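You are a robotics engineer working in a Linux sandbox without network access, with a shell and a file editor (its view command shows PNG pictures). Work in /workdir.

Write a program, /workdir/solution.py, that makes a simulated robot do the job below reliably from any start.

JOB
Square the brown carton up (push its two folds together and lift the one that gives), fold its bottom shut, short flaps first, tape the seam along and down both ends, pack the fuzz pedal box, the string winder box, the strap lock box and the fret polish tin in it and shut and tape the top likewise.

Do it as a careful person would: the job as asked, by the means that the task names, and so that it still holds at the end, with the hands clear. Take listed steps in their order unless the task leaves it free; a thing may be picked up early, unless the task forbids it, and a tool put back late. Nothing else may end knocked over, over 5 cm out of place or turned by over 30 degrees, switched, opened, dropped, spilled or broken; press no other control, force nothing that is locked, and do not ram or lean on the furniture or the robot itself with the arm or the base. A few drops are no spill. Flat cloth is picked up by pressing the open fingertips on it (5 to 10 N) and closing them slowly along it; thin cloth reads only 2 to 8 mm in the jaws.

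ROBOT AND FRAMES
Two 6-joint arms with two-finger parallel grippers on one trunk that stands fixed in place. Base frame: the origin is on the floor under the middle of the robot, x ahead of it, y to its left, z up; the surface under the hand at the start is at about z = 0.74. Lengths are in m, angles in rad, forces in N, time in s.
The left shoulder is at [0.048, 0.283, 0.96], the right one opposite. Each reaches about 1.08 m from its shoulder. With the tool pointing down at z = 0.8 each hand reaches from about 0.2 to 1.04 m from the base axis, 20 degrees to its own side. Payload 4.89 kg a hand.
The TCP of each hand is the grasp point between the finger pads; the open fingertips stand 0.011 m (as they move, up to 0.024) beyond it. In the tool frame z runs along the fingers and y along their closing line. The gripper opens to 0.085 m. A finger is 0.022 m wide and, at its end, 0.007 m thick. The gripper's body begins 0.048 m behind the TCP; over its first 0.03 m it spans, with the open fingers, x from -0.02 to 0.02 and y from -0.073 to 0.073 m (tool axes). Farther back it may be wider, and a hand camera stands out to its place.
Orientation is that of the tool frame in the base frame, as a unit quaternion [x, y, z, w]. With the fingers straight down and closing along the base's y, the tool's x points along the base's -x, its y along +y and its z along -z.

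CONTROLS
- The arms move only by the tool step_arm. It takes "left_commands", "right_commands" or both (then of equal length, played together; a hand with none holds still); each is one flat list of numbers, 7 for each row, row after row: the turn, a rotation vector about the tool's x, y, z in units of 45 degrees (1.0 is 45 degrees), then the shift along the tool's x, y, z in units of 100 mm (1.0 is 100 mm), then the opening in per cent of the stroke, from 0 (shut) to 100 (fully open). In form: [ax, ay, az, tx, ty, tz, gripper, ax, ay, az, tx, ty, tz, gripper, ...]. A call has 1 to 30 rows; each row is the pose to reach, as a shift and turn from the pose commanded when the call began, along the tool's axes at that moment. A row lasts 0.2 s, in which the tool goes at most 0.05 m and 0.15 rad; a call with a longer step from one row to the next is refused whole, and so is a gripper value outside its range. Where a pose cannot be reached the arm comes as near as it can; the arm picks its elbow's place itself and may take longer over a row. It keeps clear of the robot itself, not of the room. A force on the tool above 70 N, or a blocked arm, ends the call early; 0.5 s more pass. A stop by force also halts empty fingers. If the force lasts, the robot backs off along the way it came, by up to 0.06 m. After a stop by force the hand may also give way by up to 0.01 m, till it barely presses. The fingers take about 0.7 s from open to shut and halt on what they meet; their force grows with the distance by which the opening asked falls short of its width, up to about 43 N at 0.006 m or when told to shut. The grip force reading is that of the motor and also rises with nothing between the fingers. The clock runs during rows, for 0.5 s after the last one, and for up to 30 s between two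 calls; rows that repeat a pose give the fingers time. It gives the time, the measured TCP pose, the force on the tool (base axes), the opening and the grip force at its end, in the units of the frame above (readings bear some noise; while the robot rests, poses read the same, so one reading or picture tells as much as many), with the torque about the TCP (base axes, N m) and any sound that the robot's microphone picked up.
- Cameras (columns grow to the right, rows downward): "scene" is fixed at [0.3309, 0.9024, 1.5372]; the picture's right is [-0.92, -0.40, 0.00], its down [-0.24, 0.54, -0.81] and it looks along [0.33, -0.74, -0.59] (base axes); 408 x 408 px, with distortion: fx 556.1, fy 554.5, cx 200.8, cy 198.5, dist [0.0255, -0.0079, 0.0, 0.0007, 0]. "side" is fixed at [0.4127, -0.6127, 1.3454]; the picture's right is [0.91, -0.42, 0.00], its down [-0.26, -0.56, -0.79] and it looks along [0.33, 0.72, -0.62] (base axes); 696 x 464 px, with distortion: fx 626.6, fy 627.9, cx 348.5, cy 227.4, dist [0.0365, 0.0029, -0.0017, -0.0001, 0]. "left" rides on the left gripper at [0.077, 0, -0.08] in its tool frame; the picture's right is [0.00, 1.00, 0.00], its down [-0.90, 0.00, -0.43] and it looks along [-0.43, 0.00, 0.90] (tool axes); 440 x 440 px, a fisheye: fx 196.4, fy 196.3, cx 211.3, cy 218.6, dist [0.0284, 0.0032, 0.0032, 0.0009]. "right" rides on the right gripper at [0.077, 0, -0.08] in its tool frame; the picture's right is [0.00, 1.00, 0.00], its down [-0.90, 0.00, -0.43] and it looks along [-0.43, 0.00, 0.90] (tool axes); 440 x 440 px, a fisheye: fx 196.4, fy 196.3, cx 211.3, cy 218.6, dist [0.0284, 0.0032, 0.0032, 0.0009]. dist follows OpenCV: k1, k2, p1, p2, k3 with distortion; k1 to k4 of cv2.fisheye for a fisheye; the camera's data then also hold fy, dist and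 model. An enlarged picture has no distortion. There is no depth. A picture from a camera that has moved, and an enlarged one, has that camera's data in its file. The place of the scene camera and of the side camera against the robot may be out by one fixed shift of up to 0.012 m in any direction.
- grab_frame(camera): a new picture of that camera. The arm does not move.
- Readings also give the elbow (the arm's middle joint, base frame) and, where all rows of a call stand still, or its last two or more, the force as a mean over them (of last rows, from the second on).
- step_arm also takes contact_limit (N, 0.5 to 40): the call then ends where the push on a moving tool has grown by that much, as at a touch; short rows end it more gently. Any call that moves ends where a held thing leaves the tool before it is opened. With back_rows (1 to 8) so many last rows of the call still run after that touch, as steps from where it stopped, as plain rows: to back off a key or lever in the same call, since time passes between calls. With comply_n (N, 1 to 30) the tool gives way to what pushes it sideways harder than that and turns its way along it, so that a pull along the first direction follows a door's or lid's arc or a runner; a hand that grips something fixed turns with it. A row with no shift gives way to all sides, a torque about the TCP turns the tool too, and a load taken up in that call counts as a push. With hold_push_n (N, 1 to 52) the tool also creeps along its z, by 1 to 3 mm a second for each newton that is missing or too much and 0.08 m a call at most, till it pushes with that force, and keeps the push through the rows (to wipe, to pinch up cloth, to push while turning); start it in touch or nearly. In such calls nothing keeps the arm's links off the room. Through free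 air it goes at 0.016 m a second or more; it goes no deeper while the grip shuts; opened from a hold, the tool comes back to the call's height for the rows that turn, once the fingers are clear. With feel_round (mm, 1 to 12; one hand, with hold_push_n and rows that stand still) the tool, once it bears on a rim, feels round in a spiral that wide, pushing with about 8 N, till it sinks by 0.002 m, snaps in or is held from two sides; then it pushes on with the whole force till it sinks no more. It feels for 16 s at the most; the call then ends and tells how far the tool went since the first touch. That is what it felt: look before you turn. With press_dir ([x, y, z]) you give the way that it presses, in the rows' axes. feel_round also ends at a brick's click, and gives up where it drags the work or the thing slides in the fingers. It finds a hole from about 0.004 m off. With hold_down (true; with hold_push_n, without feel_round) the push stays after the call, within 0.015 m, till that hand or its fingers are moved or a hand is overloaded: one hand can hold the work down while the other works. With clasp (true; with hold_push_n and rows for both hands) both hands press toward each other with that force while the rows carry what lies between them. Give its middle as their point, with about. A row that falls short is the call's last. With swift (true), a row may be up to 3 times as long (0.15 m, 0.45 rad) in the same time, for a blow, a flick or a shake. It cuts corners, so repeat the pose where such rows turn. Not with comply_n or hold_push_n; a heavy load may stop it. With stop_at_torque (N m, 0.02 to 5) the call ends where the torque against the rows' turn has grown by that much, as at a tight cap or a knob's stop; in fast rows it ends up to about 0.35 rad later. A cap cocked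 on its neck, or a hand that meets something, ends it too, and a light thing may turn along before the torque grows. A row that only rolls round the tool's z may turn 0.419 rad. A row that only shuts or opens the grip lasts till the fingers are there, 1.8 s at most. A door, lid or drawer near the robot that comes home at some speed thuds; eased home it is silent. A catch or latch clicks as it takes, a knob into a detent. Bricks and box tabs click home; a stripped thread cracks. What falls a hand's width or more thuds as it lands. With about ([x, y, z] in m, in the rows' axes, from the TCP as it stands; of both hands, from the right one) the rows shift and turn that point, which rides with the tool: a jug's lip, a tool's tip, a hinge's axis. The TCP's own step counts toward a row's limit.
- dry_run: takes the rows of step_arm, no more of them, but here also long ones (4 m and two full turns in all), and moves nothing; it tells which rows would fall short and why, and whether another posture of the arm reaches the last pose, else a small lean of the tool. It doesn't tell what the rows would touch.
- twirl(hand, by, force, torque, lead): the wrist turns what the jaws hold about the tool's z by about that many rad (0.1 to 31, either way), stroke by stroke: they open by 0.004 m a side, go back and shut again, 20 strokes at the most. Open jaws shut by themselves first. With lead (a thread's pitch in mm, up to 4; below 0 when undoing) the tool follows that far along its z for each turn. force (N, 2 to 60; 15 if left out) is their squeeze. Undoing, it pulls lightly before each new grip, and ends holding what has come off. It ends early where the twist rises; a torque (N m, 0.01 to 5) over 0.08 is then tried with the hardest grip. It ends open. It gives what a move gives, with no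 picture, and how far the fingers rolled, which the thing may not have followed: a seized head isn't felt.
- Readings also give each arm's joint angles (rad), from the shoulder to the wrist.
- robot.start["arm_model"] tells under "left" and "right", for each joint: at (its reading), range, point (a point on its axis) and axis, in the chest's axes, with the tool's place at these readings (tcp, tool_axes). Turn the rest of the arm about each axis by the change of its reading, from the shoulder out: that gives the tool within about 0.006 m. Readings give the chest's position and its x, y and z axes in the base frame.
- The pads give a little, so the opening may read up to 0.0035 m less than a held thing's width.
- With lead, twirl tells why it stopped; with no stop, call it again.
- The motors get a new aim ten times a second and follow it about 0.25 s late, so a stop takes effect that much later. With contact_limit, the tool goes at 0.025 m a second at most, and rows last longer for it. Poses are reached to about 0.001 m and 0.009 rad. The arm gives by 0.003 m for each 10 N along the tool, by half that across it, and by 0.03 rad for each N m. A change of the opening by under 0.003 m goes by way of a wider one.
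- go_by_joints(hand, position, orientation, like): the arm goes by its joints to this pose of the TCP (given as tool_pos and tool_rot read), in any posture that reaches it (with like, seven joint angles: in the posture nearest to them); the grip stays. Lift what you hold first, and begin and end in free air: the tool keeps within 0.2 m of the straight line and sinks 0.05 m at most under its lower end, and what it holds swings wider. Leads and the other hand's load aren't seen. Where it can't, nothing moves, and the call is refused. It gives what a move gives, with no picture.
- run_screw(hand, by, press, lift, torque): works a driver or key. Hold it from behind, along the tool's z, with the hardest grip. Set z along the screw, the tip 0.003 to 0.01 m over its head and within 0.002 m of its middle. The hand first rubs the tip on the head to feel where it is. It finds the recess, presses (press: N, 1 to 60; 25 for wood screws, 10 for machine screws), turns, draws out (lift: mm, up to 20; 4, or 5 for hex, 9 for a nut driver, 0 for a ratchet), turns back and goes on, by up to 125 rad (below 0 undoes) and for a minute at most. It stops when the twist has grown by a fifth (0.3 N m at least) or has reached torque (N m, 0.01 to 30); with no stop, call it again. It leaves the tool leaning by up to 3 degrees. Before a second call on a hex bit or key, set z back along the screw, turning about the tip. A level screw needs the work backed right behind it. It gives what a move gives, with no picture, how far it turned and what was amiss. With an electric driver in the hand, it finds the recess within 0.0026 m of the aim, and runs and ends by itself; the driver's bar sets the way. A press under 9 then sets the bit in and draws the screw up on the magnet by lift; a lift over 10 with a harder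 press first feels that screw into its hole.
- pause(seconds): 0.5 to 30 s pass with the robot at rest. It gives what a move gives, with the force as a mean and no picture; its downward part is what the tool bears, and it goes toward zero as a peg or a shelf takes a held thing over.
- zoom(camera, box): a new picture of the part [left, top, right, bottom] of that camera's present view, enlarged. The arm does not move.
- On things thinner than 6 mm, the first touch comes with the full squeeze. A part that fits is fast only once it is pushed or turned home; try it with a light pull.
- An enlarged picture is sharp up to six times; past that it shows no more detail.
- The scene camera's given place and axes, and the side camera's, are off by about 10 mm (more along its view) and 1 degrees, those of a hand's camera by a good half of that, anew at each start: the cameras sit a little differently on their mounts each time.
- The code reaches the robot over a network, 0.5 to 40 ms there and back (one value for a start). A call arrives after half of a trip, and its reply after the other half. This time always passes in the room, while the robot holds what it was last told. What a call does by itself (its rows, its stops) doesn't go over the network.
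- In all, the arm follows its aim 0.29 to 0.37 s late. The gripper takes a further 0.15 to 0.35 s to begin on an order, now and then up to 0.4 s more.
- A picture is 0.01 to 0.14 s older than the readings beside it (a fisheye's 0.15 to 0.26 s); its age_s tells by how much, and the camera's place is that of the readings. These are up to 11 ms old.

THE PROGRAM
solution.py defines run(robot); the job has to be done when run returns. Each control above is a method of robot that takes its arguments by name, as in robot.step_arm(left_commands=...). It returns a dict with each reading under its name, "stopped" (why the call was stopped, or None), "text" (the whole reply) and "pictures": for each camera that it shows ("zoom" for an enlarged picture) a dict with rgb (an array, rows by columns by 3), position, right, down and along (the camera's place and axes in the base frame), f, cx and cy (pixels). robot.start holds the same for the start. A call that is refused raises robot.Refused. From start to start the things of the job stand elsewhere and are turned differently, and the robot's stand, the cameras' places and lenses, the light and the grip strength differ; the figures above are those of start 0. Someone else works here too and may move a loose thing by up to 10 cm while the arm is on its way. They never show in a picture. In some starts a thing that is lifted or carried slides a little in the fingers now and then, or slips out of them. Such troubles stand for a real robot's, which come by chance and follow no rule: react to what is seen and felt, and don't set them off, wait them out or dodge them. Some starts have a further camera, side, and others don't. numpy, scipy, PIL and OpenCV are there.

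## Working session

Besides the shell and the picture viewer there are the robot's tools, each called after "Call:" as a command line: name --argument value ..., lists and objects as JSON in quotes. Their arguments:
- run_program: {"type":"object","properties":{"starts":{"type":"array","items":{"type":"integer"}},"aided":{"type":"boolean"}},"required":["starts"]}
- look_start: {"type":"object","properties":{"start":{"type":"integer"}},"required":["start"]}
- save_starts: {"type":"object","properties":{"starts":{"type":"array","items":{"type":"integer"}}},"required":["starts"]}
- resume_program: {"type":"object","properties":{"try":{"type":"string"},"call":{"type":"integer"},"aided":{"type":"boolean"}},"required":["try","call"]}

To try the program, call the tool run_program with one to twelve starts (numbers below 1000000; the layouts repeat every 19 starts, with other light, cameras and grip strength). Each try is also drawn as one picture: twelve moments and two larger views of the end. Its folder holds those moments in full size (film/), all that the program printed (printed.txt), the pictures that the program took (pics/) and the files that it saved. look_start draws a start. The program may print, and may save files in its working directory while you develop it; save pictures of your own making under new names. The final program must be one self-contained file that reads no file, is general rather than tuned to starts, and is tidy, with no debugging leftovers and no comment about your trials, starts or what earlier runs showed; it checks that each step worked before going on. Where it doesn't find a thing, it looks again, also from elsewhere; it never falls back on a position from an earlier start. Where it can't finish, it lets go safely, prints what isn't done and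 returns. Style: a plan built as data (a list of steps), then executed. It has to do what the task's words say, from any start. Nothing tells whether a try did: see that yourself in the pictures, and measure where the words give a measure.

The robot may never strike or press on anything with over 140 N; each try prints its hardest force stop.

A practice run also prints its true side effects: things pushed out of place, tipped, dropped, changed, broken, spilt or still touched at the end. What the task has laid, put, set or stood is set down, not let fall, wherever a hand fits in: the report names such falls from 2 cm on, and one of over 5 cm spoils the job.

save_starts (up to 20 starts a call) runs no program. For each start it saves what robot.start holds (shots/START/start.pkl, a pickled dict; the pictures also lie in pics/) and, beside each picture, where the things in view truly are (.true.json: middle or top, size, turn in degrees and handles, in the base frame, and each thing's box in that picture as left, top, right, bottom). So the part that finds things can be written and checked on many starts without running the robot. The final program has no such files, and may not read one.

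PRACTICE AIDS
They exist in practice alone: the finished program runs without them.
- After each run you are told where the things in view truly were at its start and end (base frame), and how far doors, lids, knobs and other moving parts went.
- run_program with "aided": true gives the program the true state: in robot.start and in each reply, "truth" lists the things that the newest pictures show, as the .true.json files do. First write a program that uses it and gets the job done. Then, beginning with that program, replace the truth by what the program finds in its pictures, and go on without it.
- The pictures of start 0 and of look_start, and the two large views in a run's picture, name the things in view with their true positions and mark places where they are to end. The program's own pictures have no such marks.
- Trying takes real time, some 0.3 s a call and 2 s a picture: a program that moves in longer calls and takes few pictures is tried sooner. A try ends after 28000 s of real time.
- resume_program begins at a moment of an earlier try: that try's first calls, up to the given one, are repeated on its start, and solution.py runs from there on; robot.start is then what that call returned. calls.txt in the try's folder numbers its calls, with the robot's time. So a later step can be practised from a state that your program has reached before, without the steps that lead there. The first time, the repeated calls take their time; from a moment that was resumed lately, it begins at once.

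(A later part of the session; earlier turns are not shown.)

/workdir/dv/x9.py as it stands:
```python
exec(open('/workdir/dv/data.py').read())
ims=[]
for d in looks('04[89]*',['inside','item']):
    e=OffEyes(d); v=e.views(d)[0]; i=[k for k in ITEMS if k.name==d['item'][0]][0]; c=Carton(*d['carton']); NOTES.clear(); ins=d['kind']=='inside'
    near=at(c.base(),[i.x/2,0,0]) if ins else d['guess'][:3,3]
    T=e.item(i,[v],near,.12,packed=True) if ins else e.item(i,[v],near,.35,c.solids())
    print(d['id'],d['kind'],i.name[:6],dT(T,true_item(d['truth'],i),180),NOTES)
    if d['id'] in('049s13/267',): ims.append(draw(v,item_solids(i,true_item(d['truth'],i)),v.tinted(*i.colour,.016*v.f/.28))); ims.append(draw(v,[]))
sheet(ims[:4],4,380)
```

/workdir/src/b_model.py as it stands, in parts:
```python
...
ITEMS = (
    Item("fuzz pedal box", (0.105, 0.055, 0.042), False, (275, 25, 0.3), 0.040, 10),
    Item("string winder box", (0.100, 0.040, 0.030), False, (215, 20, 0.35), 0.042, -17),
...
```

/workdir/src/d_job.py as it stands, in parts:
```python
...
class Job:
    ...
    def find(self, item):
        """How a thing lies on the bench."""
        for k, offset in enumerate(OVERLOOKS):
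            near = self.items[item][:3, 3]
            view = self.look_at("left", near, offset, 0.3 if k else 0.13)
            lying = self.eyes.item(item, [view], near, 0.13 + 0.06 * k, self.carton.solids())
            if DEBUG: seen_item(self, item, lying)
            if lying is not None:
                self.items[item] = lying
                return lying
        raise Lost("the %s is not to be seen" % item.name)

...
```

View /workdir/v/a.png

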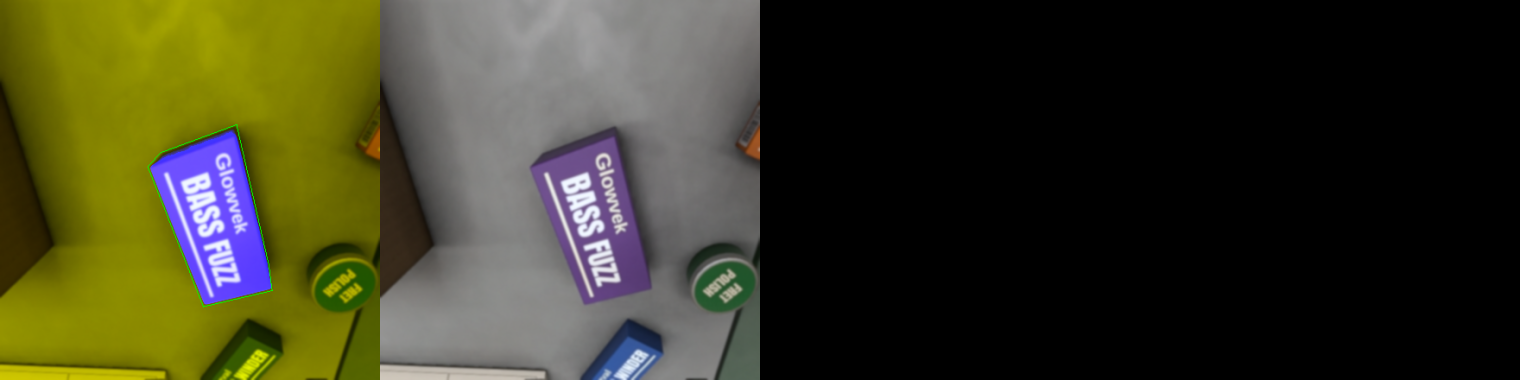

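```bash
cd /workdir && sed -i 's/(275, 25, 0.3)/(275, 25, 0.2)/' src/b_model.py && sed -i 's/0.13 + 0.06 \* k/0.13 + 0.04 * k/' src/d_job.py && python3 dv/x9.py | grep fuzz; ./mk
```

```text
048s13/267 item fuzz p (832,71) y17 err(0.4,0.6) +0.0 ['spot 0.53 1']
048s13/269 item fuzz p (831,69) y17 err(-0.6,-0.6) -0.2 ['spot 0.87 1']
048s13/279 inside fuzz p NONE ['spot 0.00 0']
049s13/267 item fuzz p (832,71) y17 err(0.2,0.7) +0.1 ['spot 0.54 1']
049s13/269 item fuzz p (832,70) y17 err(-0.3,-0.3) -0.1 ['spot 0.87 1']
049s13/298 inside fuzz p (796,-123) y-5 err(-1.3,-0.6) +0.2 ['spot 0.96 1']
```

Call:
run_program --starts '[14,13,17,1,6,10]' --aided true

```text
start 14: the program ran to its end; ended at 1075 s after 351 calls; force stops 0; side effects: none; picture: runs/050_start14/film.png
truly, at the start (base frame, m): brown carton middle [0.848, -0.121, 0.742], turned -103.0 degrees; fuzz pedal box middle [0.797, 0.113, 0.761], turned 174.0 degrees; brown carton inside top [0.804, -0.111, 0.813], turned -103.0 degrees; string winder box middle [1.003, 0.124, 0.755], turned -149.0 degrees; strap lock box middle [0.796, 0.23, 0.753], turned -90.0 degrees; fret polish tin middle [0.888, 0.208, 0.755], turned -77.0 degrees; brown carton back bottom flap middle [0.732, -0.238, 0.751], turned to 0.0 degrees (shut 90.0, open 0.0); brown carton right bottom flap middle [0.729, -0.268, 0.744], turned to -0.0 degrees (shut 90.0, open 0.0); bridge saddle middle [0.64, 0.305, 0.749], turned -90.0 degrees; brown carton back wall middle [0.816, -0.258, 0.751], turned to 178.0 degrees (shut 90.0, open 0.0); bridge saddle middle [0.64, 0.36, 0.749], turned -90.0 degrees; brown carton right wall middle [0.809, -0.287, 0.744], turned to 2.0 degrees (shut 90.0, open 0.0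); bridge saddle middle [0.64, 0.415, 0.749], turned -90.0 degrees; bass knob middle [0.696, 0.305, 0.749], turned -90.0 degrees; bridge thumb nut middle [0.696, 0.36, 0.75], turned -90.0 degrees; brown carton front bottom flap middle [0.764, -0.102, 0.742], turned to 0.0 degrees (shut 90.0, open 0.0)
truly, at the end (base frame, m): brown carton middle [0.808, -0.21, 0.792], turned 167.0 degrees; fuzz pedal box middle [0.871, -0.107, 0.768], turned 167.0 degrees; brown carton inside top [0.824, -0.14, 0.748], turned 167.0 degrees; string winder box middle [0.858, -0.18, 0.762], turned 169.0 degrees; strap lock box middle [0.762, -0.169, 0.76], turned 165.0 degrees; fret polish tin middle [0.784, -0.106, 0.762], turned -105.0 degrees; brown carton front top flap middle [0.816, -0.175, 0.843], turned to 90.2 degrees (shut 90.0, open 0.0); brown carton back top flap middle [0.829, -0.104, 0.843], turned to 90.3 degrees (shut 90.0, open 0.0); brown carton right top flap middle [0.758, -0.125, 0.839], turned to 89.9 degrees (shut 90.0, open 0.0); brown carton left top flap middle [0.887, -0.155, 0.839], turned to 89.9 degrees (shut 90.0, open 0.0); brown carton back wall middle [0.837, -0.069, 0.792], turned to 91.2 degrees (shut 90.0, open 0.0); brown carton right wall middle [0.723, -0.117, 0.792], turned to 88.8 degrees (shut 90.0, open 0.0); brown carton left wall middle [0.922, -0.162, 0.792], turned to 88.8 degrees (shut 90.0, open 0.0); brown carton front bottom flap middle [0.816, -0.175, 0.742], turned to 90.0 degrees (shut 90.0, open 0.0); brown carton back bottom flap middle [0.829, -0.104, 0.742], turned to 90.0 degrees (shut 90.0, open 0.0); brown carton right bottom flap middle [0.758, -0.125, 0.745], turned to 89.7 degrees (shut 90.0, open 0.0)
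truly, parts that move: brown carton back bottom flap turns from 90 (shut) to 0 (open) degrees: 0 at the start, -1.5 to 90.4 on the way, 90 at the end; brown carton right bottom flap turns from 90 (shut) to 0 (open) degrees: -0 at the start, -0 to 112.6 on the way, 89.7 at the end; brown carton back wall turns from 90 (shut) to 0 (open) degrees: 178 at the start, 50 to 178 on the way, 91.2 at the end; brown carton right wall turns from 90 (shut) to 0 (open) degrees: 2 at the start, 2 to 130 on the way, 88.8 at the end; brown carton front bottom flap turns from 90 (shut) to 0 (open) degrees: 0 at the start, -0.6 to 90.3 on the way, 90 at the end; brown carton right top flap turns from 90 (shut) to 0 (open) degrees: -0 at the start, -0 to 117.9 on the way, 89.9 at the end; brown carton left wall turns from 90 (shut) to 0 (open) degrees: 2 at the start, 2 to 130 on the way, 88.8 at the end; brown carton left bottom flap turns from 90 (shut) to 0 (open) degrees: 0 at the start, 0 to 114.3 on the way, 89.7 at the end
The carton is packed, shut and taped.

start 13: the program ran to its end; ended at 23 s after 11 calls; force stops 0; side effects: none; picture: runs/050_start13/film.png
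truly, at the start (base frame, m): brown carton middle [0.809, -0.157, 0.742], turned -81.0 degrees; fuzz pedal box middle [0.832, 0.07, 0.761], turned 17.0 degrees; brown carton inside top [0.765, -0.164, 0.813], turned -81.0 degrees; string winder box middle [0.984, 0.09, 0.755], turned 150.0 degrees; strap lock box middle [0.761, 0.194, 0.753], turned -20.0 degrees; fret polish tin middle [0.879, 0.17, 0.755], turned -38.0 degrees; bass knob middle [0.696, 0.255, 0.749], turned -90.0 degrees; bridge saddle middle [0.64, 0.255, 0.749], turned -90.0 degrees; bridge thumb nut middle [0.696, 0.31, 0.75], turned -90.0 degrees; bridge saddle middle [0.64, 0.31, 0.749], turned -90.0 degrees; bass knob middle [0.752, 0.31, 0.749], turned -90.0 degrees; bridge thumb nut middle [0.696, 0.365, 0.75], turned -90.0 degrees; bridge saddle middle [0.64, 0.365, 0.749], turned -90.0 degrees; bass knob middle [0.752, 0.365, 0.749], turned -90.0 degrees; bridge thumb nut middle [0.696, 0.42, 0.75], turned -90.0 degrees; bridge saddle middle [0.64, 0.42, 0.749], turned -90.0 degrees
truly, at the end (base frame, m): brown carton middle [0.809, -0.157, 0.742], turned -81.0 degrees; fuzz pedal box middle [0.832, 0.07, 0.761], turned 17.0 degrees; brown carton inside top [0.765, -0.164, 0.813], turned -81.0 degrees; string winder box middle [0.984, 0.09, 0.755], turned 150.0 degrees; strap lock box middle [0.761, 0.194, 0.753], turned -20.0 degrees; fret polish tin middle [0.879, 0.17, 0.755], turned -38.0 degrees; brown carton left wall middle [0.804, -0.127, 0.748], turned to 2.0 degrees (shut 90.0, open 0.0); brown carton right bottom flap middle [0.755, -0.338, 0.744], turned to -0.0 degrees (shut 90.0, open 0.0); brown carton right wall middle [0.836, -0.325, 0.744], turned to 2.0 degrees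 (shut 90.0, open 0.0); brown carton left top flap middle [0.886, -0.114, 0.748], turned to 0.0 degrees (shut 90.0, open 0.0); brown carton back wall middle [0.831, -0.295, 0.751], turned to 178.0 degrees (shut 90.0, open 0.0); brown carton back bottom flap middle [0.746, -0.309, 0.751], turned to 0.0 degrees (shut 90.0, open 0.0); brown carton left bottom flap middle [0.723, -0.14, 0.748], turned to 0.0 degrees (shut 90.0, open 0.0); brown carton front top flap middle [0.894, -0.143, 0.742], turned to 0.0 degrees (shut 90.0, open 0.0); brown carton front bottom flap middle [0.724, -0.17, 0.742], turned to 0.0 degrees (shut 90.0, open 0.0); brown carton right top flap middle [0.917, -0.312, 0.744], turned to -0.0 degrees (shut 90.0, open 0.0)
truly, parts that move: brown carton back bottom flap turns from 90 (shut) to 0 (open) degrees: 0 at the start, 0 to 0 on the way, 0 at the end; brown carton right bottom flap turns from 90 (shut) to 0 (open) degrees: -0 at the start, -0 to -0 on the way, -0 at the end; brown carton back wall turns from 90 (shut) to 0 (open) degrees: 178 at the start, 178 to 178 on the way, 178 at the end; brown carton front bottom flap turns from 90 (shut) to 0 (open) degrees: 0 at the start, 0 to 0 on the way, 0 at the end; brown carton left bottom flap turns from 90 (shut) to 0 (open) degrees: 0 at the start, 0 to 0 on the way, 0 at the end; brown carton left wall turns from 90 (shut) to 0 (open) degrees: 2 at the start, 2 to 2 on the way, 2 at the end; brown carton right wall turns from 90 (shut) to 0 (open) degrees: 2 at the start, 2 to 2 on the way, 2 at the end; brown carton left top flap turns from 90 (shut) to 0 (open) degrees: 0 at the start, 0 to 0 on the way, 0 at the end
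Stopped at 'find the things on the bench': it did not work in three goes.
Not done: find the things on the bench; see how the cameras sit; slide the flat carton into the clear; push its folds together and lift the one that gives; square the carton up; stand it bottom up; turn the carton for taping its bottom; fold the far short flap of the bottom; fold the near short flap of the bottom; fold the long flaps of the bottom; take the tape gun for the bottom; tape the bottom; put the tape gun back after the bottom; tip the carton on its end; tip it on its bottom; slide it toward the things to pack; pack the fuzz pedal box; make room beside it; pack the string winder box; pack the strap lock box; pack the fret polish tin; turn the carton for taping its top; fold the far short flap of the top; fold the near short flap of the top; fold the long flaps of the top; take the tape gun for the top; tape the top; put the tape gun back after the top.

start 17: the program ran to its end; ended at 566 s after 184 calls; force stops 0; side effects: none; picture: runs/050_start17/film.png
truly, at the start (base frame, m): brown carton middle [0.739, -0.225, 0.742], turned -78.0 degrees; fuzz pedal box middle [0.72, -0.042, 0.761], turned -2.0 degrees; brown carton inside top [0.695, -0.234, 0.813], turned -78.0 degrees; string winder box middle [0.906, -0.007, 0.755], turned 18.0 degrees; strap lock box middle [0.702, 0.081, 0.753], turned 113.0 degrees; fret polish tin middle [0.799, 0.04, 0.755], turned -32.0 degrees; bridge saddle middle [0.59, 0.155, 0.749], turned -90.0 degrees; bridge saddle middle [0.59, 0.21, 0.749], turned -90.0 degrees; bass knob middle [0.646, 0.155, 0.749], turned -90.0 degrees; bridge thumb nut middle [0.646, 0.21, 0.75], turned -90.0 degrees; bridge saddle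 middle [0.59, 0.265, 0.749], turned -90.0 degrees; brown carton back bottom flap middle [0.684, -0.38, 0.751], turned to 0.0 degrees (shut 90.0, open 0.0); bridge thumb nut middle [0.646, 0.265, 0.75], turned -90.0 degrees; bass knob middle [0.702, 0.21, 0.749], turned -90.0 degrees; brown carton right bottom flap middle [0.694, -0.408, 0.744], turned to -0.0 degrees (shut 90.0, open 0.0); bridge saddle middle [0.59, 0.32, 0.749], turned -90.0 degrees
truly, at the end (base frame, m): brown carton middle [0.762, -0.372, 0.861], turned -23.0 degrees; fuzz pedal box middle [0.72, -0.042, 0.761], turned -2.0 degrees; brown carton inside top [0.791, -0.306, 0.906], turned -23.0 degrees; string winder box middle [0.906, -0.007, 0.755], turned 18.0 degrees; strap lock box middle [0.702, 0.081, 0.753], turned 113.0 degrees; fret polish tin middle [0.799, 0.04, 0.755], turned -32.0 degrees; brown carton front bottom flap middle [0.776, -0.339, 0.912], turned to 90.3 degrees (shut 90.0, open 0.0); brown carton back bottom flap middle [0.809, -0.274, 0.912], turned to 90.3 degrees (shut 90.0, open 0.0); brown carton left bottom flap middle [0.731, -0.281, 0.908], turned to 89.9 degrees (shut 90.0, open 0.0); brown carton right bottom flap middle [0.854, -0.331, 0.908], turned to 89.9 degrees (shut 90.0, open 0.0); brown carton back wall middle [0.823, -0.241, 0.861], turned to 91.9 degrees (shut 90.0, open 0.0); brown carton left wall middle [0.699, -0.266, 0.861], turned to 88.1 degrees (shut 90.0, open 0.0); brown carton right wall middle [0.886, -0.346, 0.861], turned to 88.1 degrees (shut 90.0, open 0.0); brown carton front top flap middle [0.763, -0.371, 0.775], turned to 1.6 degrees (shut 90.0, open 0.0); brown carton back top flap middle [0.823, -0.242, 0.775], turned to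 1.2 degrees (shut 90.0, open 0.0); brown carton left top flap middle [0.699, -0.266, 0.779], turned to 0.0 degrees (shut 90.0, open 0.0)
truly, parts that move: brown carton back bottom flap turns from 90 (shut) to 0 (open) degrees: 0 at the start, -1.4 to 90.4 on the way, 90.3 at the end; brown carton right bottom flap turns from 90 (shut) to 0 (open) degrees: -0 at the start, -0.1 to 113.3 on the way, 89.9 at the end; brown carton front bottom flap turns from 90 (shut) to 0 (open) degrees: 0 at the start, -0.1 to 90.3 on the way, 90.3 at the end; brown carton left bottom flap turns from 90 (shut) to 0 (open) degrees: 0 at the start, 0 to 115.1 on the way, 89.9 at the end; brown carton left top flap turns from 90 (shut) to 0 (open) degrees: 0 at the start, 0 to 0 on the way, 0 at the end; brown carton right wall turns from 90 (shut) to 0 (open) degrees: 2 at the start, 2 to 131 on the way, 88.1 at the end; brown carton left wall turns from 90 (shut) to 0 (open) degrees: 2 at the start, 2 to 131 on the way, 88.1 at the end; brown carton back wall turns from 90 (shut) to 0 (open) degrees: 178 at the start, 49 to 178 on the way, 91.9 at the end
tape the bottom: a move was cut short: out of reach
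tape the bottom: what the right hand held slipped out
tape the bottom: a move was cut short: out of reach
Stopped at 'tape the bottom': it did not work in three goes.
Not done: tape the bottom; put the tape gun back after the bottom; tip the carton on its end; tip it on its bottom; slide it toward the things to pack; pack the fuzz pedal box; make room beside it; pack the string winder box; pack the strap lock box; pack the fret polish tin; turn the carton for taping its top; fold the far short flap of the top; fold the near short flap of the top; fold the long flaps of the top; take the tape gun for the top; tape the top; put the tape gun back after the top.

start 1: the program ran to its end; ended at 220 s after 75 calls; force stops 0; side effects: none; picture: runs/050_start1/film.png
truly, at the start (base frame, m): brown carton middle [0.863, -0.08, 0.742], turned -90.0 degrees; fuzz pedal box middle [0.797, 0.112, 0.761], turned -80.0 degrees; brown carton inside top [0.818, -0.08, 0.813], turned -90.0 degrees; string winder box middle [0.946, 0.247, 0.755], turned -16.0 degrees; strap lock box middle [0.838, 0.244, 0.753], turned -99.0 degrees; fret polish tin middle [0.924, 0.17, 0.755], turned -105.0 degrees; bridge saddle middle [0.64, 0.305, 0.749], turned -90.0 degrees; bridge saddle middle [0.64, 0.36, 0.749], turned -90.0 degrees; bass knob middle [0.696, 0.305, 0.749], turned -90.0 degrees; bridge thumb nut middle [0.696, 0.36, 0.75], turned -90.0 degrees; bridge saddle middle [0.64, 0.415, 0.749], turned -90.0 degrees; bridge thumb nut middle [0.696, 0.415, 0.75], turned -90.0 degrees; bass knob middle [0.752, 0.36, 0.749], turned -90.0 degrees; bridge saddle middle [0.64, 0.47, 0.749], turned -90.0 degrees; bass knob middle [0.752, 0.415, 0.749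], turned -90.0 degrees; bridge thumb nut middle [0.696, 0.47, 0.75], turned -90.0 degrees
truly, at the end (base frame, m): brown carton middle [0.775, -0.069, 0.742], turned -89.0 degrees; fuzz pedal box middle [0.786, 0.13, 0.761], turned -92.0 degrees; brown carton inside top [0.73, -0.069, 0.813], turned -89.0 degrees; string winder box middle [0.946, 0.247, 0.755], turned -16.0 degrees; strap lock box middle [0.838, 0.244, 0.753], turned -99.0 degrees; fret polish tin middle [0.924, 0.17, 0.755], turned -105.0 degrees; brown carton back wall middle [0.775, -0.095, 0.883], turned to 100.8 degrees (shut 90.0, open 0.0); brown carton back bottom flap middle [0.689, -0.096, 0.883], turned to 0.0 degrees (shut 90.0, open 0.0); brown carton left wall middle [0.774, 0.02, 0.813], turned to 79.2 degrees (shut 90.0, open 0.0); brown carton right wall middle [0.776, -0.184, 0.812], turned to 79.2 degrees (shut 90.0, open 0.0); brown carton right bottom flap middle [0.694, -0.184, 0.812], turned to -0.0 degrees (shut 90.0, open 0.0); brown carton left bottom flap middle [0.692, 0.019, 0.813], turned to 0.0 degrees (shut 90.0, open 0.0); brown carton back top flap middle [0.862, -0.094, 0.883], turned to 0.0 degrees (shut 90.0, open 0.0); brown carton left top flap middle [0.857, 0.021, 0.813], turned to 0.0 degrees (shut 90.0, open 0.0); brown carton right top flap middle [0.859, -0.183, 0.812], turned to -0.0 degrees (shut 90.0, open 0.0); brown carton front bottom flap middle [0.689, -0.07, 0.742], turned to 0.1 degrees (shut 90.0, open 0.0)
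truly, parts that move: brown carton back bottom flap turns from 90 (shut) to 0 (open) degrees: 0 at the start, 0 to 0 on the way, 0 at the end; brown carton right bottom flap turns from 90 (shut) to 0 (open) degrees: -0 at the start, -0 to -0 on the way, -0 at the end; brown carton right wall turns from 90 (shut) to 0 (open) degrees: 2 at the start, 2 to 126 on the way, 79.2 at the end; brown carton left wall turns from 90 (shut) to 0 (open) degrees: 2 at the start, 2 to 126 on the way, 79.2 at the end; brown carton back wall turns from 90 (shut) to 0 (open) degrees: 178 at the start, 54 to 178 on the way, 100.8 at the end; brown carton right top flap turns from 90 (shut) to 0 (open) degrees: -0 at the start, -0 to -0 on the way, -0 at the end; brown carton left top flap turns from 90 (shut) to 0 (open) degrees: 0 at the start, 0 to 0 on the way, 0 at the end; brown carton back top flap turns from 90 (shut) to 0 (open) degrees: 0 at the start, 0 to 0 on the way, 0 at the end
square the carton up: a move was cut short: stopped in row 6 (left hand): the force on the tool changed by as much as was asked; the commanded pose now lies on the row's line, as far along as the tool got
square the carton up: a move was cut short: stopped in row 4 (left hand): the force on the tool changed by as much as was asked; the commanded pose now lies on the row's line, as far along as the tool got
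Stopped at 'square the carton up': it did not work in three goes.
Not done: square the carton up; stand it bottom up; turn the carton for taping its bottom; fold the far short flap of the bottom; fold the near short flap of the bottom; fold the long flaps of the bottom; take the tape gun for the bottom; tape the bottom; put the tape gun back after the bottom; tip the carton on its end; tip it on its bottom; slide it toward the things to pack; pack the fuzz pedal box; make room beside it; pack the string winder box; pack the strap lock box; pack the fret polish tin; turn the carton for taping its top; fold the far short flap of the top; fold the near short flap of the top; fold the long flaps of the top; take the tape gun for the top; tape the top; put the tape gun back after the top.

start 6: the program ran to its end; ended at 1066 s after 363 calls; force stops 0; side effects: none; picture: runs/050_start6/film.png
truly, at the start (base frame, m): brown carton middle [0.813, -0.13, 0.742], turned -90.0 degrees; fuzz pedal box middle [0.75, 0.04, 0.761], turned 0.0 degrees; brown carton inside top [0.768, -0.13, 0.813], turned -90.0 degrees; string winder box middle [0.921, 0.155, 0.755], turned 74.0 degrees; strap lock box middle [0.736, 0.175, 0.753], turned -157.0 degrees; fret polish tin middle [0.84, 0.125, 0.755], turned -90.0 degrees; bass knob middle [0.646, 0.255, 0.749], turned -90.0 degrees; bass knob middle [0.702, 0.31, 0.749], turned -90.0 degrees; bridge thumb nut middle [0.646, 0.31, 0.75], turned -90.0 degrees; bridge saddle middle [0.59, 0.255, 0.749], turned -90.0 degrees; bass knob middle [0.702, 0.365, 0.749], turned -90.0 degrees; bridge saddle middle [0.59, 0.31, 0.749], turned -90.0 degrees; bridge thumb nut middle [0.646, 0.365, 0.75], turned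 -90.0 degrees; thumb rest middle [0.81, 0.335, 0.749], turned 0.0 degrees; bridge saddle middle [0.59, 0.365, 0.749], turned -90.0 degrees; bass knob middle [0.702, 0.42, 0.749], turned -90.0 degrees
truly, at the end (base frame, m): brown carton middle [0.765, -0.234, 0.792], turned 168.0 degrees; fuzz pedal box middle [0.822, -0.129, 0.768], turned -12.0 degrees; brown carton inside top [0.78, -0.164, 0.748], turned 168.0 degrees; string winder box middle [0.811, -0.203, 0.762], turned -12.0 degrees; strap lock box middle [0.711, -0.191, 0.76], turned 165.0 degrees; fret polish tin middle [0.737, -0.129, 0.762], turned -120.0 degrees; brown carton front top flap middle [0.772, -0.199, 0.843], turned to 90.2 degrees (shut 90.0, open 0.0); brown carton back top flap middle [0.781, -0.127, 0.843], turned to 90.3 degrees (shut 90.0, open 0.0); brown carton right top flap middle [0.712, -0.148, 0.839], turned to 90.0 degrees (shut 90.0, open 0.0); brown carton left top flap middle [0.841, -0.178, 0.839], turned to 90.0 degrees (shut 90.0, open 0.0); brown carton back wall middle [0.788, -0.092, 0.792], turned to 92.6 degrees (shut 90.0, open 0.0); brown carton right wall middle [0.677, -0.142, 0.792], turned to 87.5 degrees (shut 90.0, open 0.0); brown carton left wall middle [0.876, -0.184, 0.792], turned to 87.4 degrees (shut 90.0, open 0.0); brown carton back bottom flap middle [0.781, -0.127, 0.742], turned to 90.0 degrees (shut 90.0, open 0.0); brown carton front bottom flap middle [0.772, -0.199, 0.742], turned to 90.0 degrees (shut 90.0, open 0.0); red tape gun middle [0.858, -0.476, 0.769], turned 5.0 degrees
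truly, parts that move: brown carton back bottom flap turns from 90 (shut) to 0 (open) degrees: 0 at the start, -1.4 to 90.4 on the way, 90 at the end; brown carton back wall turns from 90 (shut) to 0 (open) degrees: 178 at the start, 50.7 to 178 on the way, 92.6 at the end; brown carton left wall turns from 90 (shut) to 0 (open) degrees: 2 at the start, 2 to 129.3 on the way, 87.4 at the end; brown carton left top flap turns from 90 (shut) to 0 (open) degrees: 0 at the start, -0.5 to 115.8 on the way, 90 at the end; brown carton left bottom flap turns from 90 (shut) to 0 (open) degrees: 0 at the start, 0 to 114.7 on the way, 89.7 at the end; brown carton back top flap turns from 90 (shut) to 0 (open) degrees: 0 at the start, -1.4 to 90.4 on the way, 90.3 at the end; brown carton front top flap turns from 90 (shut) to 0 (open) degrees: 0 at the start, -1.5 to 90.4 on the way, 90.2 at the end; brown carton front bottom flap turns from 90 (shut) to 0 (open) degrees: 0 at the start, -0.1 to 90.4 on the way, 90 at the end
The carton is packed, shut and taped.

start 10: the program ran to its end; ended at 961 s after 323 calls; force stops 0; side effects: none; picture: runs/050_start10/film.png
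truly, at the start (base frame, m): brown carton middle [0.713, -0.18, 0.742], turned -90.0 degrees; fuzz pedal box middle [0.65, -0.01, 0.761], turned 0.0 degrees; brown carton inside top [0.668, -0.18, 0.813], turned -90.0 degrees; string winder box middle [0.79, -0.01, 0.755], turned 0.0 degrees; strap lock box middle [0.639, 0.146, 0.753], turned -157.0 degrees; fret polish tin middle [0.819, 0.099, 0.755], turned 24.0 degrees; brown carton back bottom flap middle [0.627, -0.32, 0.751], turned to 0.0 degrees (shut 90.0, open 0.0); brown carton right bottom flap middle [0.631, -0.35, 0.744], turned to -0.0 degrees (shut 90.0, open 0.0); brown carton front bottom flap middle [0.627, -0.18, 0.742], turned to 0.0 degrees (shut 90.0, open 0.0); brown carton back wall middle [0.713, -0.32, 0.751], turned to 178.0 degrees (shut 90.0, open 0.0); brown carton left bottom flap middle [0.631, -0.15, 0.748], turned to 0.0 degrees (shut 90.0, open 0.0); brown carton right wall middle [0.713, -0.35, 0.744], turned to 2.0 degrees (shut 90.0, open 0.0); bass knob middle [0.546, 0.205, 0.749], turned -90.0 degrees; brown carton left wall middle [0.713, -0.15, 0.748], turned to 2.0 degrees (shut 90.0, open 0.0); bridge saddle middle [0.49, 0.205, 0.749], turned -90.0 degrees; bass knob middle [0.602, 0.26, 0.749], turned -90.0 degrees
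truly, at the end (base frame, m): brown carton middle [0.647, -0.245, 0.792], turned 180.0 degrees; fuzz pedal box middle [0.684, -0.131, 0.768], turned 0.0 degrees; brown carton inside top [0.647, -0.173, 0.748], turned 180.0 degrees; string winder box middle [0.685, -0.205, 0.762], turned -1.0 degrees; strap lock box middle [0.588, -0.203, 0.76], turned 178.0 degrees; fret polish tin middle [0.814, 0.1, 0.755], turned 24.0 degrees; brown carton back top flap middle [0.642, -0.1, 0.879], turned to -1.4 degrees (shut 90.0, open 0.0); brown carton front top flap middle [0.647, -0.246, 0.879], turned to -1.4 degrees (shut 90.0, open 0.0); brown carton right top flap middle [0.543, -0.172, 0.875], turned to 0.1 degrees (shut 90.0, open 0.0); brown carton left top flap middle [0.746, -0.174, 0.875], turned to 0.0 degrees (shut 90.0, open 0.0); brown carton back wall middle [0.642, -0.101, 0.792], turned to 92.5 degrees (shut 90.0, open 0.0); brown carton right wall middle [0.542, -0.172, 0.792], turned to 87.5 degrees (shut 90.0, open 0.0); brown carton left wall middle [0.746, -0.174, 0.792], turned to 87.5 degrees (shut 90.0, open 0.0); brown carton back bottom flap middle [0.642, -0.137, 0.742], turned to 90.0 degrees (shut 90.0, open 0.0); brown carton front bottom flap middle [0.647, -0.209, 0.742], turned to 90.0 degrees (shut 90.0, open 0.0); brown carton right bottom flap middle [0.578, -0.171, 0.745], turned to 89.7 degrees (shut 90.0, open 0.0)
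truly, parts that move: brown carton back bottom flap turns from 90 (shut) to 0 (open) degrees: 0 at the start, -1.4 to 90.4 on the way, 90 at the end; brown carton right bottom flap turns from 90 (shut) to 0 (open) degrees: -0 at the start, -0 to 114 on the way, 89.7 at the end; brown carton front bottom flap turns from 90 (shut) to 0 (open) degrees: 0 at the start, 0 to 90.4 on the way, 90 at the end; brown carton back wall turns from 90 (shut) to 0 (open) degrees: 178 at the start, 48.1 to 178 on the way, 92.5 at the end; brown carton left bottom flap turns from 90 (shut) to 0 (open) degrees: 0 at the start, -0.1 to 114.4 on the way, 89.7 at the end; brown carton right wall turns from 90 (shut) to 0 (open) degrees: 2 at the start, 2 to 131.9 on the way, 87.5 at the end; brown carton left wall turns from 90 (shut) to 0 (open) degrees: 2 at the start, 2 to 131.9 on the way, 87.5 at the end; brown carton back top flap turns from 90 (shut) to 0 (open) degrees: 0 at the start, -1.4 to 2 on the way, -1.4 at the end
pack the fret polish tin: a move was cut short: stopped in row 7 (left hand): the force on the tool changed by as much as was asked; the commanded pose now lies on the row's line, as far along as the tool got
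pack the fret polish tin: a move was cut short: stopped in row 7 (left hand): the force on the tool changed by as much as was asked; the commanded pose now lies on the row's line, as far along as the tool got
pack the fret polish tin: a move was cut short: stopped in row 7 (left hand): the force on the tool changed by as much as was asked; the commanded pose now lies on the row's line, as far along as the tool got
Stopped at 'pack the fret polish tin': it did not work in three goes.
Not done: pack the fret polish tin; turn the carton for taping its top; fold the far short flap of the top; fold the near short flap of the top; fold the long flaps of the top; take the tape gun for the top; tape the top; put the tape gun back after the top.
```

```bash
cd /workdir; ls; wc -l src/*.py; ls runs | tail -20; cat lg
```

```text
__pycache__
cam.py
dev
dv
geo.py
kk.py
lay.py
layouts.json
lg
lib0.py
m1.py
mk
mont.py
ortho.py
ov.py
pics
runs
shots
show
solution.py
src
src_v1
start0
tr.py
v
  302 src/a_base.py
  165 src/b_model.py
  329 src/c_eyes.py
  564 src/d_job.py
 1360 total
045_start0
046_start13
046_start14
046_start15
046_start17
046_start2
046_start4
046_start7
046_start8
047_start14
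047_start4
048_start13
048_start14
049_start13
050_start1
050_start10
050_start13
050_start14
050_start17
050_start6
#!/bin/bash
# lg [npics] [cols] [height]: log of the last run and a montage of its last pictures (G=glob)
cd /workdir; d=$(ls -d runs/* | tail -1); echo $d $(tail -1 $d/calls.txt); cut -c1-${W:-200} $d/log.txt | sed 's/red tape gun.*//' | grep -vE "${V:-^$}"
[ -n "$1" ] && python3 mont.py v/a.png ${2:-4} ${3:-320} $(ls $d/pics/*.png | grep -E "${G:-.}" | tail -$1); true
```

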